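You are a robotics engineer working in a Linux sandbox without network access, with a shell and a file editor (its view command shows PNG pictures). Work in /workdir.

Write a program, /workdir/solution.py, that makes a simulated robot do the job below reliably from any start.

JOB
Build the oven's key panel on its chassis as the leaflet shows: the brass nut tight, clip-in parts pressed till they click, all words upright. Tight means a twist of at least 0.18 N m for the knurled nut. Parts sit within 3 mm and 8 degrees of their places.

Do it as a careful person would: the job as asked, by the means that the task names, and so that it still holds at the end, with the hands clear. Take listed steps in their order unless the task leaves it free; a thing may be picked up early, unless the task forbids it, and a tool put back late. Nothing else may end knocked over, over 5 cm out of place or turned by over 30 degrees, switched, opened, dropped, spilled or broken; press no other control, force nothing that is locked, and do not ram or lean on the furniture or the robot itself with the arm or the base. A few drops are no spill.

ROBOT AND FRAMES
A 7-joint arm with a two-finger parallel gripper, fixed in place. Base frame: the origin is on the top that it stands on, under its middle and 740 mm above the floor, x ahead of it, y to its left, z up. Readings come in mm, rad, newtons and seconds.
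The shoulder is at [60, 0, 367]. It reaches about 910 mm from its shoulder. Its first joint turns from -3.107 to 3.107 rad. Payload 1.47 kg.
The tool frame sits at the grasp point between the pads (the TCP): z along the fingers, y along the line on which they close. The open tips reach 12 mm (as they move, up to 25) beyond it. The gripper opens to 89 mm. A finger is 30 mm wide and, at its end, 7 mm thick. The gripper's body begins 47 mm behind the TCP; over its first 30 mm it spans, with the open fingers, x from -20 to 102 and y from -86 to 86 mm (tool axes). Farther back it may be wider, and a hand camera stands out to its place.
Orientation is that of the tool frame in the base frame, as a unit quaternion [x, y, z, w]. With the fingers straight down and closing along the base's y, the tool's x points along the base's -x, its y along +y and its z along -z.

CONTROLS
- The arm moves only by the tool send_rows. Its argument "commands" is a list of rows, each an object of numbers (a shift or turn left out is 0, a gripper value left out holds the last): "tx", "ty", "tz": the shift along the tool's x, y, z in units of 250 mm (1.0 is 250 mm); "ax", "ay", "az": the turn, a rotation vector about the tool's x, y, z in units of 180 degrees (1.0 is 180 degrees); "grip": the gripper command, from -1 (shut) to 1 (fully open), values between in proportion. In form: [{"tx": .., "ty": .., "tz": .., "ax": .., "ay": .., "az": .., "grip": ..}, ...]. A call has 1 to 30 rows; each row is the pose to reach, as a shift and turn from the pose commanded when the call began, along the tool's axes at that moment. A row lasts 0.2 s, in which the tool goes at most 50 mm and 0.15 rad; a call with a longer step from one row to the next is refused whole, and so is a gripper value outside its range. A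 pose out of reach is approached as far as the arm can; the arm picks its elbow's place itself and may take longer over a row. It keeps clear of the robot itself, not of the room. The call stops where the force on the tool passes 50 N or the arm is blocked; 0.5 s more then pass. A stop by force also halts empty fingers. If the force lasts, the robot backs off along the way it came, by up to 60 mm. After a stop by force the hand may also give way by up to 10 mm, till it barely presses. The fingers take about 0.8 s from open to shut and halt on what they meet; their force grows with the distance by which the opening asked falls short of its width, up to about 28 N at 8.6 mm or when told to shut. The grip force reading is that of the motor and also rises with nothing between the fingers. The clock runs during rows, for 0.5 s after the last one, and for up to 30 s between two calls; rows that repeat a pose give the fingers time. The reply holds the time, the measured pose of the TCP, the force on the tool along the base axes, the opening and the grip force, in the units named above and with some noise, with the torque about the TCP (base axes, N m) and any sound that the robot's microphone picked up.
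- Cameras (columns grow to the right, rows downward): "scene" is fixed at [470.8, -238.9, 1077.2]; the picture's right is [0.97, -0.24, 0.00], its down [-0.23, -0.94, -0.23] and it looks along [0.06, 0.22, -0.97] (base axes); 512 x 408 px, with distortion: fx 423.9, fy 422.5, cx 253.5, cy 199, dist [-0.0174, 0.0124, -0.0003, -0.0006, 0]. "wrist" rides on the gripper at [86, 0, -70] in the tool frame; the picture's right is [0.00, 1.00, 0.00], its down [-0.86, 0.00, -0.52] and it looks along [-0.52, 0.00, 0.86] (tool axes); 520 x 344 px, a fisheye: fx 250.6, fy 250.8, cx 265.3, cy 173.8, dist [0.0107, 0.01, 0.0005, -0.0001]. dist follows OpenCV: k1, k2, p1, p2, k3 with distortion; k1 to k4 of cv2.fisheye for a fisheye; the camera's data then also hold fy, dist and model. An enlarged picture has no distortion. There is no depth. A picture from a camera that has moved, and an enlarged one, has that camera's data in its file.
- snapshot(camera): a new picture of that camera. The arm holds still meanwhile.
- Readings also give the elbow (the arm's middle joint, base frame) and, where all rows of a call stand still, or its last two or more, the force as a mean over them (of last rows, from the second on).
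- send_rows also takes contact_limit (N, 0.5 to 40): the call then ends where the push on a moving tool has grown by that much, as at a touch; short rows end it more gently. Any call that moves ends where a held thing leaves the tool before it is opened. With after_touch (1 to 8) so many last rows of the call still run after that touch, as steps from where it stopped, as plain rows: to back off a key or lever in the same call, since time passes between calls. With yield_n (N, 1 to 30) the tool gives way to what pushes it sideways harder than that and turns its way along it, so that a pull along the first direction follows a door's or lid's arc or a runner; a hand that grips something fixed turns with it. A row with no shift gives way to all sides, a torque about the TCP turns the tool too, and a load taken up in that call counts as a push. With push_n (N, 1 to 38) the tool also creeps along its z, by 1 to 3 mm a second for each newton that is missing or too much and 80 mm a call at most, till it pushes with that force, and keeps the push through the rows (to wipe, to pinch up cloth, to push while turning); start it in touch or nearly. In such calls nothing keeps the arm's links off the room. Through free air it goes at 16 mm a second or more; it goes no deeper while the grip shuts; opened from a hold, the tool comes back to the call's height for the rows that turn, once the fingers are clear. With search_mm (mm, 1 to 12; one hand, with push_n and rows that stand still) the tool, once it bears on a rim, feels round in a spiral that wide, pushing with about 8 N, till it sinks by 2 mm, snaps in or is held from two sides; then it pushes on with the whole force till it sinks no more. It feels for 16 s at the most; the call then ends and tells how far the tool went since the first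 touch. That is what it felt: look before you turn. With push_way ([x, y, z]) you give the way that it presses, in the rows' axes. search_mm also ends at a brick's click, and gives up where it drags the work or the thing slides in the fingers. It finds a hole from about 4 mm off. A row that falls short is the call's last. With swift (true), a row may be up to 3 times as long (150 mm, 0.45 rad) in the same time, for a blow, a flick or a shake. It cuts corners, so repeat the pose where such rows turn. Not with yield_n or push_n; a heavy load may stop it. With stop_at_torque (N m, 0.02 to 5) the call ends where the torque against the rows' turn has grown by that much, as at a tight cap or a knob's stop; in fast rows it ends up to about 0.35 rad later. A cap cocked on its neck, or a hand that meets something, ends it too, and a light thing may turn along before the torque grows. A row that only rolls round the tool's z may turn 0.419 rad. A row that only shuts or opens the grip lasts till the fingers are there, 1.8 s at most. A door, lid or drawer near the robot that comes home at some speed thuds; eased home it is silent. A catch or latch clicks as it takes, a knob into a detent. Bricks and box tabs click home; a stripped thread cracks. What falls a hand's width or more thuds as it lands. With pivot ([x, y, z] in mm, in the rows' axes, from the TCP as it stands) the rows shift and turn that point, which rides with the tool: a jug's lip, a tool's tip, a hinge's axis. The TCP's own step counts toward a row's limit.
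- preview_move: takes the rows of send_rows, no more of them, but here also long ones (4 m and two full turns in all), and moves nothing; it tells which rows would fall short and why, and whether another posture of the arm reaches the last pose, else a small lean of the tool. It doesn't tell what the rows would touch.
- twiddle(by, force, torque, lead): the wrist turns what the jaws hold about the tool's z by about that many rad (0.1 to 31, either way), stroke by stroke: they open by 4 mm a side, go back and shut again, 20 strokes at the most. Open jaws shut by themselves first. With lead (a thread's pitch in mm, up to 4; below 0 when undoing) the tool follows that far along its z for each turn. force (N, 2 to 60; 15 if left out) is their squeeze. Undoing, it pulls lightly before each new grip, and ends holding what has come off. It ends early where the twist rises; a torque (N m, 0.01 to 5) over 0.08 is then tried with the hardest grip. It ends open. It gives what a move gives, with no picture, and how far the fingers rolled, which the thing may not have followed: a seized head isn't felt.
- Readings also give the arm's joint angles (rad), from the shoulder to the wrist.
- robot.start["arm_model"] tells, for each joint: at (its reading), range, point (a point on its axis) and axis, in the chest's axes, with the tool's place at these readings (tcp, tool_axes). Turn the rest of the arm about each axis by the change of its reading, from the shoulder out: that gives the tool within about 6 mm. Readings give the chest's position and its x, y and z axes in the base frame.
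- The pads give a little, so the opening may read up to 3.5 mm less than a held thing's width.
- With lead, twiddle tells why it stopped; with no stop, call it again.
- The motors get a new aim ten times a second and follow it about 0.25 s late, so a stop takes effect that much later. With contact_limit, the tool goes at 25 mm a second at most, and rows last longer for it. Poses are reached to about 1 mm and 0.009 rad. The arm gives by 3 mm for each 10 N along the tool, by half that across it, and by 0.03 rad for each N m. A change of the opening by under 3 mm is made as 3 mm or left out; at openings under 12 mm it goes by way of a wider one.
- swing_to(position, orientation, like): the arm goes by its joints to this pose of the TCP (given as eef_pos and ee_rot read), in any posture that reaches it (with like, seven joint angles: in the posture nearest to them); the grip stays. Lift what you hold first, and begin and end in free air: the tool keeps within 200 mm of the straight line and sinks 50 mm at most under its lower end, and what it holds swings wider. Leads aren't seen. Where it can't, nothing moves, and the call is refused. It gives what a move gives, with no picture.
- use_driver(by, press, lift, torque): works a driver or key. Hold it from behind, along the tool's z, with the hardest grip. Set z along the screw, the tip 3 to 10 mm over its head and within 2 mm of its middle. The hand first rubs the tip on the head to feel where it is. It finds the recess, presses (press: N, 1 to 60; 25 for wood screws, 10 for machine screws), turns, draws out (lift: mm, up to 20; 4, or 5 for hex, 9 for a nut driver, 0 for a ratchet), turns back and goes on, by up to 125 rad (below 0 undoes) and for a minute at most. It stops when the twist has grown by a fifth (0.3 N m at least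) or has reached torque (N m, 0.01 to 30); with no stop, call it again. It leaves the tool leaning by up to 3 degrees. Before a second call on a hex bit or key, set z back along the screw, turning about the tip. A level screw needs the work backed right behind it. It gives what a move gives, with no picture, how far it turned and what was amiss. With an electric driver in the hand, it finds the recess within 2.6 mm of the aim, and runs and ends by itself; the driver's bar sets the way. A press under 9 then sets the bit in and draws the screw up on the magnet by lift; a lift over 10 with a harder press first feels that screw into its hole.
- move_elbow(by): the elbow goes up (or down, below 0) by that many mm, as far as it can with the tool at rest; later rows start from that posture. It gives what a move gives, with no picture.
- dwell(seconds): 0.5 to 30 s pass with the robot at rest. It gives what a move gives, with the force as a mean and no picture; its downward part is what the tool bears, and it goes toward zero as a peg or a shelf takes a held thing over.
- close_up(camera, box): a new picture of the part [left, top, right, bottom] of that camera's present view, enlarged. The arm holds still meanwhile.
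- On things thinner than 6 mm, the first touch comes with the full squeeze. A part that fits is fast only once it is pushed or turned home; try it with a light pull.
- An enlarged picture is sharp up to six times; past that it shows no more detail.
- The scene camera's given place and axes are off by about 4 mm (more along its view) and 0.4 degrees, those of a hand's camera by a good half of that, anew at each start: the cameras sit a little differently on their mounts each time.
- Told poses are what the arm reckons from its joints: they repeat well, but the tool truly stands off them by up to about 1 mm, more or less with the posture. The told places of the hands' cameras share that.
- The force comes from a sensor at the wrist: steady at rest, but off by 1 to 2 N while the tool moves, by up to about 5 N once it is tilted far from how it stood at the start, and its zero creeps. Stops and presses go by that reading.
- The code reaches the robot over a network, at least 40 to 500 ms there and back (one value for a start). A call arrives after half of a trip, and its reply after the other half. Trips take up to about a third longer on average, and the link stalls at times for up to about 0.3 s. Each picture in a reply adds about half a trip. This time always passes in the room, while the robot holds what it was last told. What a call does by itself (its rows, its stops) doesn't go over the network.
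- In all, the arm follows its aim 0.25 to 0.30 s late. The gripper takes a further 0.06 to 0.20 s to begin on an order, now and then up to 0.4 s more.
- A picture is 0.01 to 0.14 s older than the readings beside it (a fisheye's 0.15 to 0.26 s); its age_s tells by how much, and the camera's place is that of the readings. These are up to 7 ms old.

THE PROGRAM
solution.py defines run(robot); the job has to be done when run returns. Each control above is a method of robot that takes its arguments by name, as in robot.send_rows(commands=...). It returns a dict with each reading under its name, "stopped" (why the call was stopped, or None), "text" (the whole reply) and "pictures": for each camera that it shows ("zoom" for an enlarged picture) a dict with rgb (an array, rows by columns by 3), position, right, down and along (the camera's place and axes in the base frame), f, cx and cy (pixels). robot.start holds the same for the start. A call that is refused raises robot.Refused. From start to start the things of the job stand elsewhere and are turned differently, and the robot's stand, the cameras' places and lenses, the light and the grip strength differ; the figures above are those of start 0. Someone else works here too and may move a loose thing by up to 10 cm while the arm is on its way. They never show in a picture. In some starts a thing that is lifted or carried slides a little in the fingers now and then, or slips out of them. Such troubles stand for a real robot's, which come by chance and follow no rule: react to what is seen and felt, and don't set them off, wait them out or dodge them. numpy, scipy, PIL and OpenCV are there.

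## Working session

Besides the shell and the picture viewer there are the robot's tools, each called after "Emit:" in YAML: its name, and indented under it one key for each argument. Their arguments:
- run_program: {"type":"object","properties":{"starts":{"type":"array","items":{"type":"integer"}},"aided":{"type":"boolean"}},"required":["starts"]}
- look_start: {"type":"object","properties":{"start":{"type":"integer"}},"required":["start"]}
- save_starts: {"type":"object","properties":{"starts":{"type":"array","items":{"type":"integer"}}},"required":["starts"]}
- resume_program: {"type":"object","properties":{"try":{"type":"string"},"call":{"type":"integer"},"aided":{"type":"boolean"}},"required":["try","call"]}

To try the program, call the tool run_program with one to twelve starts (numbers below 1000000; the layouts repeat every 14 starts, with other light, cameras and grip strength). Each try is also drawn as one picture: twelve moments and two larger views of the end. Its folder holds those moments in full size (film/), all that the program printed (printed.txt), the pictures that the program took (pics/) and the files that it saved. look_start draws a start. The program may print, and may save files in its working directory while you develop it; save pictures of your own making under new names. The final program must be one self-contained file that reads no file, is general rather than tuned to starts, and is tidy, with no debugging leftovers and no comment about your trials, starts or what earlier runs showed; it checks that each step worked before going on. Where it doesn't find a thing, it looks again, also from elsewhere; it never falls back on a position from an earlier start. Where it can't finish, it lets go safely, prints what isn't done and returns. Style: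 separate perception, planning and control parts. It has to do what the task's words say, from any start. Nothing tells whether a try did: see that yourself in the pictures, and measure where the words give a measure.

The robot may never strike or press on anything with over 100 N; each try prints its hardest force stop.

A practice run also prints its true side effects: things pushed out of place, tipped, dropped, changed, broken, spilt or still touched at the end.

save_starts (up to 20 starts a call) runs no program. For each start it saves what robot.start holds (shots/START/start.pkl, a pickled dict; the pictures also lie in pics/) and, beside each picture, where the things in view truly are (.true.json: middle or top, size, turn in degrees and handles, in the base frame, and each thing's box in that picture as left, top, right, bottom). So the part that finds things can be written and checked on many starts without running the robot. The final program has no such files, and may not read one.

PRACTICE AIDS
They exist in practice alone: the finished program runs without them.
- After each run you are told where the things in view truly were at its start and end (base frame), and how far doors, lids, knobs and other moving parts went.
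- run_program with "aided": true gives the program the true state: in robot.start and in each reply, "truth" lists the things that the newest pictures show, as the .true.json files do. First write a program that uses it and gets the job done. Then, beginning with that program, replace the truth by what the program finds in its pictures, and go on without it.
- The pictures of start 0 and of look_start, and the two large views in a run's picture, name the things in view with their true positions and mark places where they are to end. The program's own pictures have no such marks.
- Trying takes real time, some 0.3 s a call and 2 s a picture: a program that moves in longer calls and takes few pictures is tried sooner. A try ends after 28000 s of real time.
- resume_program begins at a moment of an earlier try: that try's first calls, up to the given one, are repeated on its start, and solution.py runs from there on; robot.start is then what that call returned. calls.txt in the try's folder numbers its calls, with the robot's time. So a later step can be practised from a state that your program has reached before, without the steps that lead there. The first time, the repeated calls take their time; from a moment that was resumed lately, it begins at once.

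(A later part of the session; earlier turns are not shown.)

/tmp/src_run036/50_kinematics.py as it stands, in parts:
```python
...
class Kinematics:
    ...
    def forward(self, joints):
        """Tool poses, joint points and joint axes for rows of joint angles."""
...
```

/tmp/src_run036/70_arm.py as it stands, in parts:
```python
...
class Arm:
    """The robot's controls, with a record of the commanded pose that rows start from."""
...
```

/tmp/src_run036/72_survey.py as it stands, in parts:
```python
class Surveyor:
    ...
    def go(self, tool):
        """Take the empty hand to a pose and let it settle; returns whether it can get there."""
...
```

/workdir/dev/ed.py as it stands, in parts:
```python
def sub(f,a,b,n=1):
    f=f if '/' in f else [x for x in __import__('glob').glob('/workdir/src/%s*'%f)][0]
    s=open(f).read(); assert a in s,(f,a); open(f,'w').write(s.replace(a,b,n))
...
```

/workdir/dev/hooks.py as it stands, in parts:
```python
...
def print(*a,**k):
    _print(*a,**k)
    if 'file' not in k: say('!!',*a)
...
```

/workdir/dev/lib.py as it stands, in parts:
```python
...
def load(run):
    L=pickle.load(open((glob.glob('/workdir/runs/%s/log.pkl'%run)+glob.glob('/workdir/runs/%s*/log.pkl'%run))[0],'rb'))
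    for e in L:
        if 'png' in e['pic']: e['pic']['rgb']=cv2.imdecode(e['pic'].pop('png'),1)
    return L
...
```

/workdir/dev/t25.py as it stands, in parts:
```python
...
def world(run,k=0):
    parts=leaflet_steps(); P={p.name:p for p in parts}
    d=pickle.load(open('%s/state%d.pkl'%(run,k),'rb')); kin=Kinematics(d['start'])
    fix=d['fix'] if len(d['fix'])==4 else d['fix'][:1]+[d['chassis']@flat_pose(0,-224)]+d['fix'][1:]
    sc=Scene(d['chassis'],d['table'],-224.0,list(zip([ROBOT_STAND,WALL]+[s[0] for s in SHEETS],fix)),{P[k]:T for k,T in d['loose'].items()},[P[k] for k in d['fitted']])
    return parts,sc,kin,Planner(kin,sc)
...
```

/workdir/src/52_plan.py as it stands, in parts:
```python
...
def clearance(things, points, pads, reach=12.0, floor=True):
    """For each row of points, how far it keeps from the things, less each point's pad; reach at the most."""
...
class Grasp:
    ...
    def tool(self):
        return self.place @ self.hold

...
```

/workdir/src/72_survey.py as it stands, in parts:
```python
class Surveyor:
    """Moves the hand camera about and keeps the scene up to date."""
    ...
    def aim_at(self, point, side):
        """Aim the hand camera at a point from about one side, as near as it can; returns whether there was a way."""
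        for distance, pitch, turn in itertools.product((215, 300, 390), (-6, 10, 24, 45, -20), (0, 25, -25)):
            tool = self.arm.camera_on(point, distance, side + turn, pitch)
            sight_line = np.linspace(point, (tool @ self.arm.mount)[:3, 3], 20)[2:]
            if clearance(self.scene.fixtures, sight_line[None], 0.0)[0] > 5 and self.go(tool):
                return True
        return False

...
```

```bash
cd /workdir; diff -r /tmp/src_run036 src; grep -n "ROBOT_STAND" -A8 src/20*.py
```

```text
diff -r /tmp/src_run036/20_product.py src/20_product.py
225,226c225,226
< ROBOT_STAND = (Shape().block((400, 346), 68, 102, (-59, 43)).block((320, 230), 0, 70, (-50, 10))
<                .post(72, 100, 440, (60, 0)))
---
> # The robot's own stand: a round foot, a plate that overhangs it, and the arm's column.
> ROBOT_STAND = Shape().post(110, 0, 70).block((400, 346), 68, 102, (-59, 43)).post(72, 100, 440, (60, 0))
diff -r /tmp/src_run036/52_plan.py src/52_plan.py
100,101c100,101
<             (0,) if body.round else (0, 1), (0, 15, 25, 35, 45, 53, -12, -20),
<             (0, -4, 4, -8, 8, -12, 12, -16, 16), heights):
---
>             (0,) if body.round else (0, 1), (0, 15, 25, 35, 45, 53, 62, -12, -20),
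>             (0, -4, 4, -8, 8, -12, 12, -16, 16, -24, 24), heights):
106a107
>         cost += 12 * (pitch > 55 or abs(offset) > 16)    # a last resort, as for a part under the robot's plate
108,109c109,110
<         if offset == 0 and tips == 2.0:
<             holds += [(*askew, False, cost + extra) for *askew, extra in askew_holds(body, hold, across)]
---
>         if tips == 2.0 and (offset == 0 or pitch > 55 and offset <= -16):
>             holds += [(*askew, False, cost + extra) for *askew, extra in askew_holds(body, hold, across, offset)]
113c114
< def askew_holds(body, hold, across):
---
> def askew_holds(body, hold, across, offset):
116c117
<     tip = tip_reach(width)
---
>     tip, bite = tip_reach(width), pose(offset * heading(across * np.pi / 2))
125c126,127
<             yield flat_pose(0, 0, 0, twist) @ leaning, (least, span), 40 * abs(lean) + 18 * abs(twist)
---
>             twisted = bite @ flat_pose(0, 0, 0, twist) @ inverse(bite) @ leaning
>             yield twisted, (least, span), 40 * abs(lean) + 18 * abs(twist)
192a195,200
> 
>     def way_out(self, part, tool, opening, by):
>         """The tool pose so far above this one, or so far back along the fingers where it is tight above."""
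>         things = self.scene.things(part)
>         return max((shifted(tool, by * UP), backed(tool, by)),
>                    key=lambda out: min(self.hand_room(out, opening, things, (0,)), by / 4))
diff -r /tmp/src_run036/72_survey.py src/72_survey.py
7a8
>     NEAREST = 105.0    # the least x that can be aimed at under the robot's plate
119c120,121
<         known = [Sighting(other, place, 0.6, True)
---
>         # Another part that looks just the same keeps its place, however well this one would suit there.
>         known = [Sighting(other, place, 0.6 + (other.colour == part.colour), True)
125c127
<         for distance, pitch, turn in itertools.product((215, 300, 390), (-6, 10, 24, 45), (0, 25, -25)):
---
>         for distance, pitch, turn in itertools.product((215, 300, 390), (-6, 10, 24, 45, -20), (0, 25, -25)):
133,134c135,136
<         """A sighting of a part that lies any way round near a point, from views on up to four sides, or None."""
<         point, margin = np.r_[point[:2], 18.0], 0.3 * max(part.body.size)
---
>         """A sighting of a part that lies any way round near a point, from views on several sides, or None."""
>         point, margin = np.array([max(point[0], self.NEAREST), point[1], 18.0]), 0.3 * max(part.body.size)
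136a139,140
>         if len(views) < 3:
>             views += [self.arm.look(field_of_view) for side in (-45, 45) if self.aim_at(point, side)]
diff -r /tmp/src_run036/74_fit.py src/74_fit.py
95,99c95,97
<         """Take a low hand straight up, or back along the fingers where that has more room."""
<         arm, things = self.arm, self.scene.things(part)
<         if arm.tool[2, 3] < 125:
<             ways = (shifted(arm.aim, STANDOFF * UP), backed(arm.aim, STANDOFF))
<             arm.move(max(ways, key=lambda tool: self.planner.hand_room(tool, arm.opening, things, (0,))), step=20)
---
>         """Take a low hand clear of the things."""
>         if self.arm.tool[2, 3] < 125:
>             self.arm.move(self.planner.way_out(part, self.arm.aim, self.arm.opening, STANDOFF), step=20)
108a107,111
>     def hidden(self, part):
>         """Whether the robot's stand is between the hand camera and some of a loose part."""
>         corners = apply(self.scene.loose[part], part.body.corners())
>         return ROBOT_STAND.hides(corners, (self.arm.tool @ self.arm.mount)[:3, 3], 0.0).any()
> 
138c141
<         if stands(planned.place):
---
>         if stands(planned.place) and (planned.direct or not self.hidden(part)):
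166c169
<         arm.move(shifted(arm.aim, 15 * UP), step=8)
---
>         arm.move(self.planner.way_out(part, arm.aim, arm.opening, 15), step=8)
226:ROBOT_STAND = Shape().post(110, 0, 70).block((400, 346), 68, 102, (-59, 43)).post(72, 100, 440, (60, 0))
227-WALL = Shape().block((2400, 100), -30, 1200, (0, 740))    # behind the table; its origin is on the table's front edge
228-
229-
230-def leaflet_steps():
231-    """The parts in the order in which the leaflet has them fitted."""
232-    gold, green, slate = (1.05, 0.78, 0.24), (0.30, 0.68, 0.38), (0.46, 0.50, 0.58)
233-    beeper = Body((14, 14, 13), peg_shape(7, 13.3, 0.8, 0.6).circle(1.4, 13.3, UP_FACE, UP_FACE, count=8, weight=3),
234-                  5, 3.3, 6.5, round=True)
```

```bash
cd /workdir; cat dev/ed.py; cat mk.sh; cat dev/e18.py; grep -n "def camera_on" -A10 src/70_arm.py; cat dev/t75.py
```

```text
def sub(f,a,b,n=1):
    f=f if '/' in f else [x for x in __import__('glob').glob('/workdir/src/%s*'%f)][0]
    s=open(f).read(); assert a in s,(f,a); open(f,'w').write(s.replace(a,b,n))
def between(f,a,b,new):
    f=f if '/' in f else [x for x in __import__('glob').glob('/workdir/src/%s*'%f)][0]
    s=open(f).read(); i=s.index(a); j=s.index(b,i) if b else len(s); open(f,'w').write(s[:i]+new+s[j:])
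#!/bin/bash
# mk.sh            -> clean solution.py
# mk.sh hooks      -> with tracing
# mk.sh EXPERIMENT -> with tracing and dev/EXPERIMENT.py (defines experiment(robot))
cd /workdir
if [ -z "$1" ]; then cat src/*.py > solution.py
elif [ "$1" = hooks ]; then cat src/*.py dev/hooks.py > solution.py
else cat src/*.py dev/hooks.py dev/$1.py > solution.py; fi
python3 -m py_compile solution.py

LAST=[None]; FORCE=[None]; SPOT=[None]
_grasps=Planner.grasps; _rest=Planner.rest_spot
def _forced(self,part,place):
    for g in _grasps(self,part,place):
        if FORCE[0] is None or sys._getframe(1).f_code.co_name!='grasp' or FORCE[0](g): yield g
Planner.grasps=_forced
Planner.rest_spot=lambda self,*a: SPOT[0] if SPOT[0] is not None else _rest(self,*a)
twist_of=lambda g: abs(np.degrees(wrap(np.arctan2(g.hold[1,1],g.hold[0,1]),np.pi/2)))
pitch_of=lambda g: np.degrees(np.arcsin(g.hold[2,0]))
before(Fitter,'close_on',lambda f,part,g: say('  twist %.0f pitch %.0f'%(twist_of(g),pitch_of(g)),g.widths,'at',g.place[:3,3]))
def forced_take(f,part,tests):
    for test in tests:
        FORCE[0]=test
        if f.planner.grasp(part,f.arm.joints) is None: continue
        for _ in range(3):
            if f.take(part): FORCE[0]=None; return True
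    FORCE[0]=None
def deep_spot(f,part,rng):
    sc,g=f.scene,f.grasp; things=sc.things(part); ys=rng.permutation([150,170,190,205])
    for y in ys:
        yaw=np.pi+rng.uniform(-.45,.45)
        for x in np.arange(rng.choice([96,104,112]),140,3.0):
            spot=flat_pose(x,y,0,yaw-yaw_of(g.hold)); tool=spot@g.hold
            if sc.from_edge(spot[:3,3])<50 or clearance(things,apply(spot,part.body.skin())[None],0.0,50.0,floor=False)[0]<4: continue
            if f.planner.hand_room(tool,g.parting,things)<3 or f.planner.hand_room(shifted(tool,3*UP),g.parting,things)<1.5: continue
            load=np.array([apply(backed(tool,b)@inverse(g.hold),part.body.skin()) for b in range(0,80,10)])
            if clearance(things,load,0.0,floor=False).min()<4: continue
            (j,),(po,)=f.planner.reachable([tool])
            if po>=0 and f.planner.arm_room(j[None],g.parting,things)[0]>5: say('DEEP',part.name,x,y,np.degrees(yaw_of(spot))); return spot
def stash(f,part,rng):
    arm=f.arm; lead=lambda g: (g.hold[:3,3]@heading(yaw_of(g.hold)))
    plain=lambda g: pitch_of(g)>60 and twist_of(g)<1 and g.widths[0]==g.widths[1]
    if not forced_take(f,part,[lambda g,b=b: plain(g) and lead(g)<b for b in (-36,-28,-20,-16,0)]): return say('NO STEEP',part.name)
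    g=f.grasp; spot=deep_spot(f,part,rng)
    if spot is None: return say('NO DEEP',part.name)
    f.withdraw(part); tool=spot@g.hold; f.surveyor.approach(tool,part,g.hold); f.check_hold()
    arm.move(backed(tool,25),shifted(tool,3*UP),step=10); arm.feel(shifted(tool,-6*UP)); f.check_hold()
    arm.move(opening=g.parting); arm.move(backed(arm.aim,STANDOFF),step=25)
    LAST[0]=spot; f.release(part,shifted(spot,rng.uniform(50,95)*heading(rng.uniform(-.8,.8))),'moved'); f.surveyor.go(arm.camera_at((480,0,420),0,10))
_searches=Surveyor.searches
Surveyor.searches=lambda self,part,last,fallen: itertools.islice(_searches(self,part,last,fallen),3-bool(fallen))
def experiment(robot):
    arm=Arm(robot); sv=Surveyor(arm,leaflet_steps()); sv.find_bench(); sv.survey(); P={p.name:p for p in sv.parts}; sc=sv.scene
    rng=np.random.default_rng(int(abs(sc.chassis[0,3]*1000))%9973)
    l,r=P['left spring'],P['right spring']; was=sc.loose.pop(l); say('TWIN',sv.scan_round(l,sc.loose[r][:3,3]+(50,0,0)),was[:2,3]); sc.loose[l]=was
    names=['display board','scale ring','STOP key','left spring','OPEN key'] if sc.chassis[0,3]<475 else ['knurled nut','timer knob','display cover','purple cap','switch board']
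    for name in names:
        part=P[name]; f=Fitter(arm,sv); CUR.update(fitter=f,part=part); say('== trial',part.name)
        try: stash(f,part,rng)
        except Setback as e:
            say('!! TRIAL',part.name,e)
            if f.grasp and not f.holds(): f.release(part,arm.tool@inverse(f.grasp.hold),'fallen')
            f.withdraw(part)
        FORCE[0]=SPOT[0]=None; f.failed=[]
        try: print(name,'out:',f.persist(part,Fitter.put_aside,5))
        except Impasse as e:
            print('IMPASSE',e); f.grasp=None; f.withdraw(part); sc.loose[part]=LAST[0]
    arm.move(shifted(arm.aim,100*UP))

after(Surveyor,'scan_round',lambda r,sv,part,*a: say('  scan_round',part.name,r and ('q %.2f'%r.quality,r.legible,r.pose[:2,3])))
132:    def camera_on(self, point, distance, yaw, pitch):
133-        """The tool pose that aims the hand camera at a point."""
134-        along = (self.camera_at(point, yaw, pitch) @ self.mount)[:3, 2]
135-        return self.camera_at(point - distance * along, yaw, pitch)
136-
137-    def rest(self):
138-        self.call("dwell", seconds=0.5)
139-
140-    def look(self, points=None):
141-        """A picture from the hand camera: the whole view, or an enlargement that holds these points."""
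142-        if points is None:
import sys
B=sys.argv[1:]; sys.argv=sys.argv[:1]
exec(open('/workdir/dev/t73.py').read())
total,cases=pickle.load(open('/workdir/dev/moves.pkl','rb'))
cs=[cases[i] for i in (38,55,71,76,112,114,116,212,299)]+[(cases[112][0],2,flat_pose(110,166,0,np.radians(a))) for a in (-45,-30,-15)]
if B: cs=[c for c in cases if c[2][0,3]<175][eval(B[0])]
for run,k,T in cs:
    parts,sc,kin,pl=case(run,k,T); p=parts[k]; j=kin.solve(tool_pose((500,0,250),0))[0][0]; t=time.time()
    g=pl.grasp(p,j); msg=[]; things=sc.things(p)
    if g: msg.append('room %.1f up15 %.1f back15 %.1f'%tuple(pl.hand_room(x,g.widths[0],things,(0,)) for x in (g.tool,shifted(g.tool,15*UP),backed(g.tool,15))))
    job(pl,p,j,msg); print(p.name,T[:2,3].round(),np.degrees(yaw_of(T)).round(),*msg,flush=True)
```

```bash
cd /workdir; cat src/74*.py
```

```text
class Fitter:
    """Takes one part to its place."""

    NEAR = 27.0     # how far short of a grasp the hand stops for a look
    HOVER = 9.0     # how far above its guides a part is held for a look
    TRUST = (0.3, 1.0, 0.0)    # in that look: little along the camera's slant, fully across it
    TRIES = 24      # how often a part may be taken, set down or sought
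    SLIDES = 4      # how often it is taken anew because it seems to have slid; after that it is fitted by touch
    # Where a part is tried, in mm from its place, while it stands on the rim of its guides.
    SIDESTEPS = ((0, 0), (1.3, 0), (-1.3, 0), (0, 1.1), (0, -1.1), (2.6, 0), (-2.6, 0), (0, 2.4), (0, -2.4))

    def __init__(self, arm, surveyor):
        self.arm, self.surveyor, self.scene, self.planner = arm, surveyor, surveyor.scene, surveyor.planner
        self.grasp = None        # of the part in the hand
        self.as_taken = None     # its place and a view of it as the jaws shut
        self.slides = 0          # how often it seemed to have slid
        self.doubt = None        # "moved", "fallen" or "blocked", where the part has to be looked into
        self.read = False        # its print was read when it was last looked for
        self.tight = False       # the nut has taken its torque
        self.failed = []         # tool poses of the grasps that were tried on it in vain
        self.spare = 0.8         # the least room that the fingers must have round it
        self.pops = arm.sounds["pop"]    # those that have been seen to

    def persist(self, part, step, tries):
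        """Repeat a step, starting over after a setback, till it says that it is done; returns whether it did."""
        for _ in range(tries):
            try:
                if step(self, part):
                    return True
            except Setback as setback:
                print(f"{part.name}: {setback}")
                if self.grasp and not self.holds():
                    self.release(part, self.arm.tool @ inverse(self.grasp.hold), "fallen")
                self.withdraw(part)
        if self.holds():
            self.give_up(part)
        return False

    def fit(self, part):
        if not self.persist(part, Fitter.advance, self.TRIES):
            raise Impasse(f"the {part.name} could not be fitted")
        if not self.persist(part, Fitter.secure, 4):
            raise Impasse(f"a clip at the {part.name} does not hold")

    def advance(self, part):
        """Do the next thing that a part needs; returns whether it is fitted."""
        if self.grasp:
            self.set_down(part)
        elif self.doubt == "blocked":
            self.make_room(part)
        elif self.doubt or part not in self.scene.loose:
            self.look_for(part)
        elif self.scene.in_guides(part) and (part.joint != "thread" or self.tight):
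            self.finish(part)
        elif self.take(part) and self.grasp.direct:
            self.insert(part, self.line_up(part))
        return part in self.scene.fitted

    def put_aside(self, part):
        """Do the next thing that takes a part to a free spot; returns whether it is there."""
        if self.doubt:
            self.look_for(part)
        elif self.grasp or self.take(part):
            self.set_down(part)
            return True
        return False

    def look_for(self, part):
        self.read, self.doubt = self.surveyor.look_for(part, self.doubt in ("fallen", "blocked")), None

    def make_room(self, part):
        """Where a part can't be got at: see what stands round it now and move that aside, or do with less room."""
        scene, place = self.scene, self.scene.loose[part]
        self.surveyor.survey()
        scene.loose[part], self.doubt = place, "fallen"
        for other in scene.neighbours(part, 35):
            if Fitter(self.arm, self.surveyor).persist(other, Fitter.put_aside, 4):
                return
        self.spare = max(self.spare - 0.65, -0.5)

    def holds(self):
        return self.grasp is not None and self.grasp.widths[0] - 4 < self.arm.opening < self.grasp.widths[1] + 1.5

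    def check_hold(self):
        if not self.holds():
            raise Setback("it slipped out of the fingers")

    def release(self, part, place, doubt=None):
        """Note that a part is out of the hand, and about where."""
        self.grasp, self.scene.loose[part], self.doubt, self.read = None, place, doubt, False

    def withdraw(self, part):
        """Take a low hand clear of the things."""
        if self.arm.tool[2, 3] < 125:
            self.arm.move(self.planner.way_out(part, self.arm.aim, self.arm.opening, STANDOFF), step=20)

    def give_up(self, part):
        """Free the hand: on a free spot if it can, or else on what is under it."""
        try:
            self.set_down(part)
        except Setback:
            self.arm.feel(shifted(self.arm.aim, (12 - self.arm.tool[2, 3]) * UP))
            self.arm.move(opening=min(self.arm.opening + RELEASE, FULL_OPENING))

    def hidden(self, part):
        """Whether the robot's stand is between the hand camera and some of a loose part."""
        corners = apply(self.scene.loose[part], part.body.corners())
        return ROBOT_STAND.hides(corners, (self.arm.tool @ self.arm.mount)[:3, 3], 0.0).any()

    def sight(self, part):
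        """A close look at a part that stands on the table; where it is another of its build, the two trade places."""
        scene, guess = self.scene, self.scene.loose[part]
        view = self.arm.look(apply(guess, part.body.corners(14)))
        kin = [part] + [other for other in self.surveyor.wanted if other.body is part.body and other is not part]
        sighting = sight_standing(kin, view, guess, scene.table, scene.things(part))
        if sighting.quality < 0.3:
            self.doubt = "moved"
            raise Setback("it is not where it was seen")
        if not (sighting.legible or self.read):
            self.doubt = "fallen"
            raise Setback("its print can't be read")
        if sighting.part is not part:
            scene.loose[part] = scene.loose.get(sighting.part, guess)
        scene.loose[sighting.part] = sighting.pose
        return sighting.part is part

    def take(self, part):
        """Pick a part up; returns False where a close look shows that it has to be reached in another way."""
        arm, biases = self.arm, [(tool, 6.0) for tool in self.failed]
        grasp = planned = self.planner.grasp(part, arm.joints, biases, self.spare)
        if planned is None:
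            self.doubt = "blocked"
            raise Setback("no way to take it was found")
        self.failed.append(planned.tool)
        if planned.opening < arm.opening - 3:
            arm.move(opening=planned.opening)
        self.surveyor.travel(planned.joints)
        arm.move(backed(planned.tool, self.NEAR), opening=planned.opening, hold=2)
        if stands(planned.place) and (planned.direct or not self.hidden(part)):
            biases.append((planned.tool, -4.0))
            grasp = self.sight(part) and self.planner.grasp(part, arm.joints, biases, self.spare)
        taken = bool(grasp) and angle_between(planned.tool, grasp.tool) < 0.3
        if taken:
            self.close_on(part, grasp)
        else:
            arm.move(backed(planned.tool, STANDOFF), step=25)
        self.failed.pop()
        return taken

    def close_on(self, part, grasp):
        """Go the last stretch to a grasp, shut the jaws and lift the part a little."""
        arm = self.arm
        if arm.move(backed(grasp.tool, self.NEAR - 2), grasp.tool, opening=grasp.opening, step=5, contact_limit=5):
            arm.move(opening=0)
            self.grasp = grasp
        if not self.holds():
            arm.move(opening=grasp.opening)
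            doubts = ("blocked", None if stands(grasp.place) else "fallen", "fallen")
            self.release(part, grasp.place, doubts[len(self.failed) % 3])
            raise Setback("the jaws did not get it")
        del self.scene.loose[part]
        if stands(grasp.place):
            grasp.hold = settled(inverse(grasp.place) @ arm.tool)
        if grasp.direct:
            place = arm.tool @ inverse(grasp.hold)
            self.as_taken = (place, arm.look(apply(place, part.body.corners(8))))
        arm.move(self.planner.way_out(part, arm.aim, arm.opening, 15), step=8)
        self.check_hold()

    def carry(self, part, goal):
        """Take the held part to a pose: low, so that it would not fall far, or failing that by a swing."""
        arm, hold = self.arm, self.grasp.hold
        for _ in range(2):
            path = self.planner.carry(part, self.grasp, arm.joints, arm.aim @ inverse(hold), goal)
            arrived = path is not None and arm.move(path[0], *path[:-1], path[-2], path[-1], hold=2)
            if path is not None and not self.holds():
                stop = np.argmin(np.linalg.norm(path[:, :3, 3] - arm.tool[:3, 3], axis=1))
                self.release(part, path[max(stop - 2, 0)] @ inverse(hold), "fallen")
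            self.check_hold()
            if arrived:
                return
            self.withdraw(part)
            self.check_hold()
        self.surveyor.approach(backed(goal @ hold, -CARRY_HEIGHT), part, hold)
        arm.move(goal @ hold, step=20, hold=2)
        self.check_hold()

    def set_down(self, part):
        """Put the held part on a free spot of the table, upright or a quarter turn nearer to that."""
        arm, grasp, blocked = self.arm, self.grasp, []
        while True:
            spot = self.planner.rest_spot(part, grasp, arm.joints, arm.aim @ inverse(grasp.hold), blocked)
            if spot is None:
                raise Setback("no free spot was found to set it down")
            let_go, lying = (spot @ place for place in grasp.landing)
            self.carry(part, shifted(let_go, CARRY_HEIGHT * UP))
            arm.feel(shifted(let_go @ grasp.hold, -8 * UP))
            self.check_hold()
            if self.height(let_go) < 13:
                arm.move(opening=grasp.parting)
                self.release(part, lying, None if stands(grasp.place) else "fallen")
                arm.move(backed(arm.aim, STANDOFF), step=25)
                return
            blocked.append(spot[:3, 3])
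            arm.move(shifted(arm.aim, 15 * UP))

    def line_up(self, part):
        """Hold a part over its place, see that it sits in the fingers as it did, and return where its home is."""
        arm, scene, seat = self.arm, self.scene, self.scene.seat(part)
        self.carry(part, shifted(seat, (part.body.entry + self.HOVER) * UP))
        held = arm.tool @ inverse(self.grasp.hold)
        view = arm.look(np.r_[apply(held, part.body.corners(8)), apply(seat, part.body.corners(22))])
        if self.slides < self.SLIDES and has_slid(part.body, *self.as_taken, view):
            self.slides += 1
            raise Setback("it slid in the fingers")
        fit = refine(scene.assembly(), [view], scene.chassis, (0.7, 0.7, 0.1, 0.001, 0.001, 0.001),
                     [(part.body.solid, held)])
        offset = (inverse(seat) @ fit.pose @ inverse(scene.chassis) @ seat)[:3, 3]
        return seat @ pose(np.clip(offset * self.TRUST, -1.0, 1.0))

    def height(self, home):
        """How far the held part is above its home, if it has not slid."""
        return (self.arm.tool @ inverse(self.grasp.hold))[2, 3] - home[2, 3]

    def enter(self, part, home):
        """Lower the held part into its guides with a light push."""
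        arm, body = self.arm, part.body
        for x, y in self.SIDESTEPS:
            tool = home @ flat_pose(x, y) @ self.grasp.hold
            arm.move(shifted(tool, (body.entry + 4) * UP), step=5)
            arm.feel(shifted(tool, -3 * UP))
            for _ in range(16):
                before = self.height(home)
                self.check_hold()
                arm.press(7)
                if self.height(home) < body.guided or "snap" in arm.heard:
                    return
                if before - self.height(home) < 0.5:
                    break
            arm.press(0)
        raise Setback("it did not go into its guides")

    def click(self, forces):
        """Press harder step by step; returns whether the clip was heard."""
        for force in forces:
            if "snap" not in self.arm.heard:
                self.arm.press(force)
        return "snap" in self.arm.heard

    def let_go(self, part, home):
        arm, tool = self.arm, home @ self.grasp.hold
        arm.press(2)
        arm.move(opening=self.grasp.widths[0] + RELEASE)
        self.release(part, home, "fallen")
        arm.move(shifted(arm.aim, 10 * UP), shifted(tool, 45 * UP), step=15, hold=1)

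    def prodding(self, part):
        """The tool pose with the shut finger tips on a part that is home."""
        height, turn = part.body.prod
        frame = self.scene.chassis @ flat_pose(*part.seat, turn)
        return frame @ outward(frame) @ tool_pose((0, 0, height + tip_reach(0)), 0.0)

    def prod(self, part):
        """Press a part that stands in its guides with the shut finger tips, till it clicks or is felt to be home."""
        arm, tool = self.arm, self.prodding(part)
        arm.heard.clear()
        arm.move(shifted(tool, 45 * UP), shifted(tool, 16 * UP), opening=0, step=12)
        arm.feel(shifted(tool, -4 * UP))
        arm.press(15)
        clicked = self.click((27, 38, 38))
        arm.press(4)
        level = arm.tool[2, 3] - tool[2, 3]
        arm.move(shifted(tool, 45 * UP), step=15)
        if not clicked and abs(level) > 1.8:
            raise Setback("it did not click")

    def screw(self, part, home):
        """Run the nut down its thread and tighten it."""
        arm, tool = self.arm, home @ self.grasp.hold
        for _ in range(3):
            if arm.force[2] < 3.5:
                arm.press(7)
        start = self.height(home)
        arm.press(2)
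        if start < 3:
            self.grasp.hold, self.grasp.landing = part.body.flip @ self.grasp.hold, (part.body.flip, part.body.flip)
            raise Setback("it does not take the thread this way up")
        turned, tight = 0.0, False
        for _ in range(6):
            reply = arm.call("twiddle", by=19.0, force=15, torque=NUT_TORQUE, lead=THREAD_PITCH)
            turned += reply["fingers rolled"]
            arm.aim, tight = arm.tool, "torque" in (reply["stopped"] or "")
            height = start - THREAD_PITCH * turned / (2 * np.pi)
            if tight:
                break
            arm.move(tool_pose(tool[:3, 3] + (max(height, 0) + 0.5) * UP, yaw_of(arm.tool)))
        if tight and height > 2.5:
            arm.call("twiddle", by=-min(turned + 7, 31), force=40, lead=-THREAD_PITCH)
            arm.aim = arm.tool
            raise Setback("it bound on the thread")
        self.release(part, home, "fallen")
        arm.move(shifted(arm.aim, 45 * UP), step=15, hold=1)
        if not tight:
            raise Setback("it did not come tight")
        self.tight = True

    def insert(self, part, home):
        self.arm.heard.clear()
        self.enter(part, home)
        if part.joint == "thread":
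            self.screw(part, home)
        else:
            clicked = part.joint == "rest" or self.click((14, 19, 23, 23))
            self.let_go(part, home)
            if not clicked:
                self.prod(part)
        self.confirm(part)

    def confirm(self, part):
        """See that a part that was let go is on its place."""
        scene, seat = self.scene, self.scene.seat(part)
        view = self.arm.look(apply(seat, part.body.corners(16)))
        fit = refine(part.body.shape, [view], seat, (0.7, 0.7, 0.3, 0.005, 0.005, 0.01), scene.things(part))
        if fit.score < 0.36 or np.linalg.norm((fit.pose - seat)[:3, 3]) > 2.5:
            raise Setback("it is not seen on its place")
        scene.mark_fitted(part)
        self.arm.move(shifted(self.arm.aim, 30 * UP))

    def finish(self, part):
        """Make sure of a part that was found in its guides."""
        if part.joint == "clip":
            self.doubt = "fallen"
            self.surveyor.approach(self.prodding(part))
            self.prod(part)
            self.withdraw(part)
        self.scene.mark_fitted(part)

    def secure(self, part):
        """Where a clip came open, press the part and those round it home again; returns whether all is shut."""
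        pops = self.arm.sounds["pop"]
        for other in self.scene.fitted * (pops > self.pops):
            tool, near = self.prodding(other), np.linalg.norm(np.subtract(other.seat, part.seat)) < 45
            if near and other.joint == "clip" and self.planner.hand_room(tool, 0, self.scene.things(other), (0,)) > 0:
                self.surveyor.approach(tool)
                self.prod(other)
        self.pops = pops
        return self.arm.sounds["pop"] == pops


def run(robot):
    arm = Arm(robot)
    surveyor = Surveyor(arm, leaflet_steps())
    try:
        surveyor.find_bench()
        surveyor.survey()
        for part in surveyor.wanted:
            Fitter(arm, surveyor).fit(part)
    except (Setback, Impasse) as reason:
        print(f"Stopped: {reason}")
    arm.move(shifted(arm.aim, max(200 - arm.tool[2, 3], 5) * UP))
    if surveyor.wanted:
        print("Not done: " + ", ".join(part.name for part in surveyor.wanted))
    else:
        print(f"The key panel is built, with the nut tight and {arm.sounds['snap']} clicks heard.")
```

```bash
cd /workdir; export OMP_NUM_THREADS=1; python3 - <<'E'
exec(open('dev/ed.py').read())
sub('72','''            sight_line = np.linspace(point, (tool @ self.arm.mount)[:3, 3], 20)[2:]
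            if clearance(self.scene.fixtures, sight_line[None], 0.0)[0] > 5 and self.go(tool):
''','''            camera = (tool @ self.arm.mount)[:3, 3]
            unhidden = clearance(self.scene.fixtures, np.linspace(point, camera, 20)[None, 2:], 0.0)[0] > 5
            if unhidden and min(camera[0], tool[0, 3]) > self.REARMOST and self.go(tool):
''')
sub('72','''    NEAREST = 105.0    # the least x that can be aimed at under the robot's plate
''','''    NEAREST = 105.0    # the least x that can be aimed at under the robot's plate
    REARMOST = 30.0    # the least x that the hand goes to: a pole stands behind the arm
''')
E
./mk.sh; cat dev/t73.py; cat dev/t25.py; ls dev
```

```text
# random moves of one part by 50-100 mm; writes the awkward cases, and which of them have no grasp
import sys
A=sys.argv[1:]; sys.argv=sys.argv[:1]; __name__='x'
exec(open('/workdir/dev/t25.py').read())
RUNS=sorted(glob.glob('/workdir/runs/033_*'))+['/workdir/runs/025_start91','/workdir/runs/025_start92']
def case(run,k,T):
    parts,sc,kin,pl=world(run)
    for p in parts[:k]: sc.loose.pop(p,None); sc.fitted.append(p)
    sc.loose[parts[k]]=T
    return parts,sc,kin,pl
if A and A[0]=='make':
    rng=np.random.default_rng(0); cases=[]; total=0
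    for run in RUNS:
        parts,sc,kin,pl=world(run)
        for k,p in enumerate(parts):
            if p not in sc.loose: continue
            T0=sc.loose.pop(p); n=0
            for _ in range(200):
                T=shifted(T0@flat_pose(0,0,0,rng.uniform(-.26,.26)),rng.uniform(50,100)*heading(rng.uniform(0,7)))
                pts=apply(T,p.body.skin())
                if sc.from_edge(pts).min()<5 or min(s.gap(apply(inverse(U),pts)).min() for s,U in sc.things())<5: continue
                n+=1; total+=1
                if T[0,3]<175 or np.hypot(T[0,3]-60,T[1,3])>800 or min(s.gap(apply(inverse(U),pts)).min() for s,U in sc.fixtures[1:])<50: cases.append((run,k,T))
                if n==10: break
            sc.fitted.append(p)
    print(total,len(cases)); pickle.dump((total,cases),open('/workdir/dev/moves.pkl','wb'))
elif A:
    total,cases=pickle.load(open('/workdir/dev/moves.pkl','rb'))
    for i in eval(A[0]):
        if i>=len(cases): break
        run,k,T=cases[i]; parts,sc,kin,pl=case(run,k,T); p=parts[k]; j=kin.solve(tool_pose((500,0,250),0))[0][0]; t=time.time()
        g=pl.grasp(p,j); how='ok'
        if g is None:
            how='FAIL'
            for o in sc.neighbours(p,35): del sc.loose[o]
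            for spare in (0.8,-0.5):
                g=pl.grasp(p,j,(),spare)
                if g: how='room%.1f'%spare; break
        pts=apply(T,p.body.skin())
        print(i,how,run[-3:],p.name,T[:2,3].round(),'r %.0f yaw %.0f sheets %.0f'%(np.hypot(T[0,3]-60,T[1,3]),np.degrees(wrap(yaw_of(T),np.pi)),min(s.gap(apply(inverse(U),pts)).min() for s,U in sc.fixtures[1:])),'' if g is None else 'cost %.0f pitch %.0f'%(g.cost,np.degrees(np.arcsin(g.tool[2,0]))),'%.0fs'%(time.time()-t),flush=True)
exec(open('/workdir/dev/lib.py').read())
import time
def world(run,k=0):
    parts=leaflet_steps(); P={p.name:p for p in parts}
    d=pickle.load(open('%s/state%d.pkl'%(run,k),'rb')); kin=Kinematics(d['start'])
    fix=d['fix'] if len(d['fix'])==4 else d['fix'][:1]+[d['chassis']@flat_pose(0,-224)]+d['fix'][1:]
    sc=Scene(d['chassis'],d['table'],-224.0,list(zip([ROBOT_STAND,WALL]+[s[0] for s in SHEETS],fix)),{P[k]:T for k,T in d['loose'].items()},[P[k] for k in d['fitted']])
    return parts,sc,kin,Planner(kin,sc)
def do_carry(pl,part,g,goal,msg):
    t=time.time(); start=shifted(g.place,15*UP); j=pl.kinematics.follow((start@g.hold)[None],g.joints[None])[0][0]
    path=pl.carry(part,g,j,start,goal)
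    if path is None:
        msg.append('second'); start=backed(start@g.hold,75)@inverse(g.hold); j=pl.kinematics.follow((start@g.hold)[None],g.joints[None])[0][0]
        path=pl.carry(part,g,j,start,goal)
    if path is None: msg.append('NO PATH %.1fs'%(time.time()-t)); return pl.reachable([goal@g.hold])[0][0]
    A=pl.kinematics.trace(path,j)
    msg.append('%d rows %.0fmm top %.0f q2 %.1f q4 %.1f %.1fs'%(len(path),np.linalg.norm(np.diff(path[:,:2,3],axis=0),axis=1).sum(),(path@inverse(g.hold))[:,2,3].max(),A[-1,2],A[-1,4],time.time()-t))
    return A[-1]
def job(pl,part,j,msg):
    sc=pl.scene
    for _ in range(5):
        t=time.time(); g=pl.grasp(part,j)
        if g is None: msg.append('NO GRASP'); return j
        msg.append('| %s c%.1f p%.0f %.1fs'%('D' if g.direct else 'I',g.cost,np.degrees(np.arcsin(g.tool[2,0])),time.time()-t)); sc.loose.pop(part)
        if g.direct: return do_carry(pl,part,g,shifted(sc.seat(part),(part.body.entry+9)*UP),msg)
        t=time.time(); st=shifted(g.place,15*UP); spot=pl.rest_spot(part,g,pl.kinematics.follow((st@g.hold)[None],g.joints[None])[0][0],st,[])
        if spot is None: msg.append('NO SPOT'); return j
        msg.append('spot %.1fs p%.0f'%(time.time()-t,np.degrees(np.arcsin((g.landing[0]@g.hold)[2,0]))))
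        j=do_carry(pl,part,g,shifted(spot@g.landing[0],30*UP),msg); sc.loose[part]=spot@g.landing[1]
    msg.append('LOOP'); return j
if __name__=='__main__':
  for run in sorted(glob.glob('/workdir/runs/'+sys.argv[1])):
    parts,sc,kin,pl=world(run); j=kin.solve(tool_pose((500,0,250),0))[0][0]; print(run[-7:])
    for part in parts:
        if part not in sc.loose: continue
        msg=[]; at=sc.loose[part][:2,3].round(); j=job(pl,part,j,msg); sc.loose.pop(part,None); sc.fitted.append(part)
        s=' '.join(msg)
        if len(sys.argv)>2 or 'NO' in s or 'LOOP' in s or 'second' in s: print('  ',part.name,at,s,flush=True)
38_old.py
base.py
ch.pkl
cmp.py
e1.py
e10.py
e11.py
e12.py
e13.py
e14.py
e15.py
e16.py
e17.py
e18.py
e2.py
e3.py
e4.py
e5.py
e6.py
e7.py
e8.py
e9.py
ed.py
faces.pkl
hooks.py
hunts.pkl
hunts_a.pkl
lib.py
m_ch.py
m_p.py
mkhunts.py
moves.pkl
rect.py
resume.py
scenes.pkl
sounds.py
src_014
src_018
sum.sh
t1.py
t10.py
t11.py
t12.py
t13.py
t14.py
t15.py
t16.py
t17.py
t18.py
t19.py
t2.py
t20.py
t21.py
t22.py
t23.py
t24.py
t25.py
t26.py
t27.py
t28.py
t29.py
t3.py
t30.py
t31.py
t32.py
t33.py
t34.py
t35.py
t36.py
t37.py
t38.py
t39.py
t4.py
t40.py
t41.py
t42.py
t43.py
t44.py
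t45.py
t46.py
t47.py
t48.py
t49.py
t5.py
t50.py
t51.py
t52.py
t53.py
t54.py
t55.py
t56.py
t57.py
t58.py
t59.py
t6.py
t60.py
t61.py
t62.py
t63.py
t64.py
t65.py
t66.py
t67.py
t68.py
t69.py
t7.py
t70.py
t71.py
t72.py
t73.py
t74.py
t75.py
t8.py
t9.py
```

```bash
cd /workdir; cat src/70_arm.py; cat dev/t74.py | head -40
```

```text
# =============================================================================
# Control: the arm
# =============================================================================

class Setback(Exception):
    """A step did not go as planned; it may be tried again."""


class Impasse(Exception):
    """The job can't be taken further."""


class Arm:
    """The robot's controls, with a record of the commanded pose that rows start from."""

    # How far the tool gives for each newton, along the axes outward from the robot, sideways and up.
    GIVE = np.array([[0.64, 0, 0.28], [0, 0.6, 0], [0.28, 0, 0.53]])

    def __init__(self, robot):
        self.robot, self.reading = robot, robot.start
        self.kinematics = Kinematics(robot.start)
        self.aim = self.tool
        self.lens = View(robot.start["pictures"]["wrist"])
        self.mount = inverse(self.tool) @ self.lens.told
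        self.correction = np.eye(4)
        self.tare = np.zeros(3)
        self.heard = []            # sounds since this was last cleared
        self.sounds = Counter()    # all sounds: a clip snaps as it takes and pops as it comes open

    @property
    def tool(self):
        return pose(self.reading["eef_pos"], Rotation.from_quat(self.reading["ee_rot"]).as_rotvec())

    @property
    def opening(self):
        return self.reading["opening"]

    @property
    def joints(self):
        return np.array(self.reading["joint angles"])

    @property
    def force(self):
        return np.array(self.reading["wrist_force"]) - self.tare

    def call(self, control, **arguments):
        try:
            reply = getattr(self.robot, control)(**arguments)
        except self.robot.Refused as refusal:
            raise Setback(f"{control} was refused: {refusal}") from None
        if "eef_pos" in reply:
            self.reading = reply
        sounds = re.findall(r"\w+", " ".join(re.findall(r"heard: (.*)", reply["text"])))
        self.heard += sounds
        self.sounds.update(sounds)
        return reply

    def poses(self, goals, step):
        """Poses that lead in short straight steps from the commanded one through the goals."""
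        for here, goal in zip((self.aim, *goals), goals):
            change = inverse(here) @ goal
            shift, turn = change[:3, 3], turn_of(change)
            count = int(max(1, np.ceil(np.linalg.norm(shift) / step), np.ceil(np.linalg.norm(turn) / 0.14)))
            yield from (here @ pose(shift * k / count, turn * k / count) for k in range(1, count + 1))

    def row(self, goal, opening):
        change = inverse(self.aim) @ goal
        values = np.r_[change[:3, 3] / 250, turn_of(change) / np.pi]
        row = dict(zip(("tx", "ty", "tz", "ax", "ay", "az"), values.tolist()))
        return row if opening is None else dict(row, grip=float(np.clip(2 * opening / FULL_OPENING - 1, -1, 1)))

    def move(self, *goals, opening=None, step=45.0, hold=0, **options):
        """Go through the goals, or stay, while the jaws go to an opening; returns whether the tool got there."""
        poses = list(self.poses(goals or (self.aim,), step))
        poses += poses[-1:] * hold
        for first in range(0, len(poses), 30):
            some = poses[first:first + 30]
            reply = self.call("send_rows", commands=[self.row(goal, opening) for goal in some], **options)
            if reply["stopped"] or "out of reach" in reply["text"]:
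                self.aim = self.tool
                return False
            self.aim = some[-1]
        return True

    def feel(self, goal):
        """Go slowly towards a pose; returns whether the tool touched something on the way."""
        self.tare = np.array(self.reading["wrist_force"])
        return not self.move(goal, step=2.0, contact_limit=4)

    def press(self, force):
        """Bear straight down on what the tool touches with about this force, and with none sideways."""
        x, y = self.tool[:2, 3] - self.kinematics.points[0, :2]
        axes = flat_pose(0, 0, 0, np.arctan2(y, x))[:3, :3]
        self.move(shifted(self.aim, axes @ self.GIVE @ axes.T @ (self.force - force * UP)), step=1.6, hold=1)

    def swing(self, joints):
        """Go by the joints, in a straight line; in shorter legs or by rows where the robot refuses the whole way."""
        for _ in range(12):
            start = self.joints
            whole = np.abs(joints - start).max()
            shares = [1.0] + [share for share in (0.5, 0.25, 0.7, 0.35, 0.12) if whole > 0.4]
            gone = next((share for share in shares if self.leg(start + share * (joints - start))), None)
            if gone is None:
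                gone = min(0.4 / whole, 1.0)
                tools = self.kinematics.forward(np.linspace(start, start + gone * (joints - start), 6))[0]
                if not self.move(*tools[1:], step=25):
                    break
            if gone == 1.0:
                return
        raise Setback("the arm found no way there")

    def leg(self, joints):
        """One swing; returns False where the robot refuses it."""
        goal = self.kinematics.forward(joints[None])[0][0]
        try:
            reply = self.call("swing_to", position=goal[:3, 3].tolist(), like=joints.tolist(),
                              orientation=Rotation.from_matrix(goal[:3, :3]).as_quat().tolist())
        except Setback:
            return False
        self.aim = self.tool if reply["stopped"] else goal
        if reply["stopped"]:
            raise Setback(f"the arm was stopped on its way: {reply['stopped']}")
        return True

    def camera_at(self, position, yaw, pitch):
        """The tool pose that puts the hand camera at a place; the angles are in degrees."""
        turn = tool_pose((0, 0, 0), np.radians(yaw), np.radians(pitch))
        return shifted(turn, np.array(position) - apply(turn, self.mount[:3, 3]))

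    def camera_on(self, point, distance, yaw, pitch):
        """The tool pose that aims the hand camera at a point."""
        along = (self.camera_at(point, yaw, pitch) @ self.mount)[:3, 2]
        return self.camera_at(point - distance * along, yaw, pitch)

    def rest(self):
        self.call("dwell", seconds=0.5)

    def look(self, points=None):
        """A picture from the hand camera: the whole view, or an enlargement that holds these points."""
        if points is None:
            picture = self.call("snapshot", camera="wrist")["pictures"]["wrist"]
        else:
            pixels = self.lens.pixels(apply(inverse(self.tool @ self.mount @ self.correction), points))
            middle, half = (pixels.max(0) + pixels.min(0)) / 2, np.maximum(np.ptp(pixels, axis=0) / 2, 40)
            middle = np.clip(middle, 20, self.lens.size - 20)
            box = np.r_[np.maximum(middle - half, 0), np.minimum(middle + half, self.lens.size - 1)]
            reply = self.call("close_up", camera="wrist", box=[int(value) for value in np.round(box)])
            picture = reply["pictures"]["zoom"]
        return View(picture, self.correction, [(finger_shape(self.opening), self.tool)])
import sys
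B=sys.argv[1:]; sys.argv=sys.argv[:1]
exec(open('/workdir/dev/t73.py').read())
total,cases=pickle.load(open('/workdir/dev/moves.pkl','rb'))
cs=[cases[i] for i in (38,55,71,112,114,116,212,299)]+[(cases[112][0],2,flat_pose(110,166,0,np.radians(a))) for a in (-45,-30,-15)]
for run,k,T in cs:
    parts,sc,kin,pl=case(run,k,T); p=parts[k]; body=p.body; things=sc.things(p); res=[]
    print(p.name,T[:2,3].round(),np.degrees(yaw_of(T)).round())
    for across,pitch,offset,twist,turn in itertools.product((0,) if body.round else (0,1),(-30,-20,0,15,25,35,45,53,58,63),range(-40,41,4),(0,) if body.round else (0,15,-15,30,-30,45,-45),np.arange(0,6.28,np.pi/12) if body.round else (0,np.pi)):
        width=body.size[1-across]; h=hold_on(body,across,np.radians(pitch),offset,2.0)
        if h is None or width>85: continue
        c=offset*heading(across*np.pi/2); h=pose(c)@flat_pose(0,0,0,np.radians(twist))@pose(-c)@h
        s,co=abs(np.sin(np.radians(twist))),np.cos(np.radians(twist)); span=min((width+30*s)/co,width*co+body.size[across]*s)
        if span>85: continue
        tool=T@flat_pose(0,0,0,turn)@h; op=min(span+4,89)
        if pl.hand_room(tool,op,things,(0,))<0.3: continue
        r=pl.hand_room(tool,op,things)
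        if r<0.3: continue
        (j,),(po,)=pl.reachable([tool])
        ar=pl.arm_room(j[None],op,things)[0] if po>=0 else -99
        res.append((across,pitch,offset,twist,round(np.degrees(yaw_of(tool))),round(r,1),po,round(ar,1)))
    good=[r for r in res if r[-1]>0.5]
    print('   free',len(res),'good',len(good)); [print('     ',*r) for r in (sorted(good,key=lambda r:abs(r[3])+abs(r[2])*.5+abs(r[1])*.2)[:6] or sorted(res,key=lambda r:-r[-1])[:6])]
```

```bash
cd /workdir; export OMP_NUM_THREADS=1; (time python3 dev/t25.py '033_*') 2>&1 | tail -30
```

```text
tart100
tart101
   switch board [162. 120.] | I c22.5 p53 3.5s spot 13.3s p53 second 25 rows 489mm top 60 q2 0.6 q4 0.7 3.2s | D c0.4 p0 0.3s 30 rows 292mm top 40 q2 -0.5 q4 0.6 0.2s
   display board [168. -25.] | I c16.2 p-20 1.9s spot 13.4s p-20 second NO PATH 6.1s | D c1.4 p0 0.2s 30 rows 412mm top 45 q2 -0.4 q4 0.5 0.2s
tart102
   switch board [176. 184.] | I c17.3 p-20 2.8s spot 8.3s p-20 second NO PATH 1.8s | D c0.3 p0 0.4s 15 rows 222mm top 45 q2 -0.2 q4 0.2 0.4s
tart103
   left spring [ 155. -140.] | I c12.6 p-20 1.2s spot 5.0s p-20 second 20 rows 392mm top 85 q2 0.2 q4 -0.2 0.9s | D c0.2 p0 0.3s 11 rows 147mm top 45 q2 0.2 q4 -0.2 0.1s
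   OPEN key [157.  38.] | I c17.7 p53 3.0s spot 20.5s p53 second NO PATH 9.8s | D c1.1 p0 0.2s 11 rows 190mm top 50 q2 0.0 q4 -0.0 0.1s
tart104
tart108
   display cover [892.  62.] | I c17.7 p53 2.0s spot 7.9s p53 second NO PATH 1.6s | D c0.7 p0 0.3s 28 rows 183mm top 50 q2 -0.6 q4 0.6 0.2s
start93
start95
start96
   beeper [151.  29.] | I c17.1 p53 7.2s spot 6.8s p53 second NO PATH 3.1s | D c0.5 p0 0.3s 17 rows 117mm top 40 q2 0.3 q4 -0.4 0.1s
start97
start98
start99
   switch board [184. 195.] | I c15.6 p-20 1.3s spot 3.8s p-20 second 9 rows 107mm top 85 q2 -0.1 q4 0.2 0.6s | D c0.2 p0 0.2s 14 rows 186mm top 40 q2 -0.1 q4 0.2 0.1s

real	5m6.905s
user	4m49.244s
sys	0m0.860s
```

```bash
cd /workdir; export OMP_NUM_THREADS=1; cat > dev/t76.py <<'E'
import sys
sys.argv=sys.argv[:1]; __name__='x'
exec(open('/workdir/dev/t25.py').read())
run=sorted(glob.glob('/workdir/runs/033_*'))[0]
parts,sc,kin,pl=world(run)
d=pickle.load(open(run+'/state0.pkl','rb'))
class R: pass
r=R(); r.start=d['start']
if 'pictures' not in r.start or 'wrist' not in r.start['pictures']:
    r.start=pickle.load(open(glob.glob('/workdir/shots/*/start.pkl')[0],'rb'))
arm=Arm(r); sv=Surveyor(arm,parts); sv.scene=sc; sv.planner=pl
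out=[]
def travel(j,*a):
    T=kin.forward(j[None])[0][0]; out.append((T@arm.mount)[:3,3].round())
sv.travel=travel; arm.rest=lambda: None
for p in [(105,-150),(105,0),(105,100),(105,170),(105,205),(125,205),(150,170),(160,30),(200,0),(300,0),(880,60)]:
    res=[]
    for side in (-90,0,90,180,-45,45):
        out.clear(); ok=sv.aim_at(np.array([*p,18.0]),side); res.append((side,out[-1].astype(int).tolist() if ok else None))
    print(p,res,flush=True)
E
time python3 dev/t76.py
```

```text
(105, -150) [(-90, [105, -317, 153]), (0, [256, -221, 153]), (90, [121, -117, 316]), (180, [157, -150, 227]), (-45, [223, -269, 153]), (45, [114, -125, 231])]
(105, 0) [(-90, None), (0, [408, -1, 263]), (90, None), (180, None), (-45, [319, -215, 263]), (45, [320, 214, 263])]
(105, 100) [(-90, None), (0, [338, 99, 206]), (90, None), (180, None), (-45, [319, -115, 263]), (45, [270, 265, 206])]
(105, 170) [(-90, None), (0, [257, 240, 153]), (90, [176, 321, 153]), (180, None), (-45, [324, 90, 206]), (45, [224, 288, 153])]
(105, 205) [(-90, None), (0, [272, 205, 153]), (90, [105, 335, 189]), (180, None), (-45, [324, 125, 206]), (45, [150, 327, 189])]
(125, 205) [(-90, None), (0, [292, 205, 153]), (90, [125, 335, 189]), (180, None), (-45, [344, 125, 206]), (45, [217, 296, 189])]
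(150, 170) [(-90, [150, 143, 231]), (0, [317, 170, 153]), (90, [221, 321, 153]), (180, [202, 170, 227]), (-45, [159, 145, 231]), (45, [269, 288, 153])]
(160, 30) [(-90, [159, 102, 309]), (0, [393, 29, 206]), (90, [191, -35, 309]), (180, None), (-45, [325, -135, 206]), (45, [325, 195, 206])]
(200, 0) [(-90, [199, 72, 309]), (0, [367, 0, 153]), (90, [201, -72, 309]), (180, None), (-45, [318, -119, 153]), (45, [319, 118, 153])]
(300, 0) [(-90, [354, -118, 189]), (0, [430, 0, 189]), (90, [355, 117, 189]), (180, [230, -32, 219]), (-45, [391, -92, 189]), (45, [392, 91, 189])]
(880, 60) [(-90, None), (0, [907, 60, 231]), (90, None), (180, [728, -10, 153]), (-45, [905, 51, 231]), (45, [905, 69, 231])]
real	0m5.247s
user	0m4.879s
sys	0m0.083s
```

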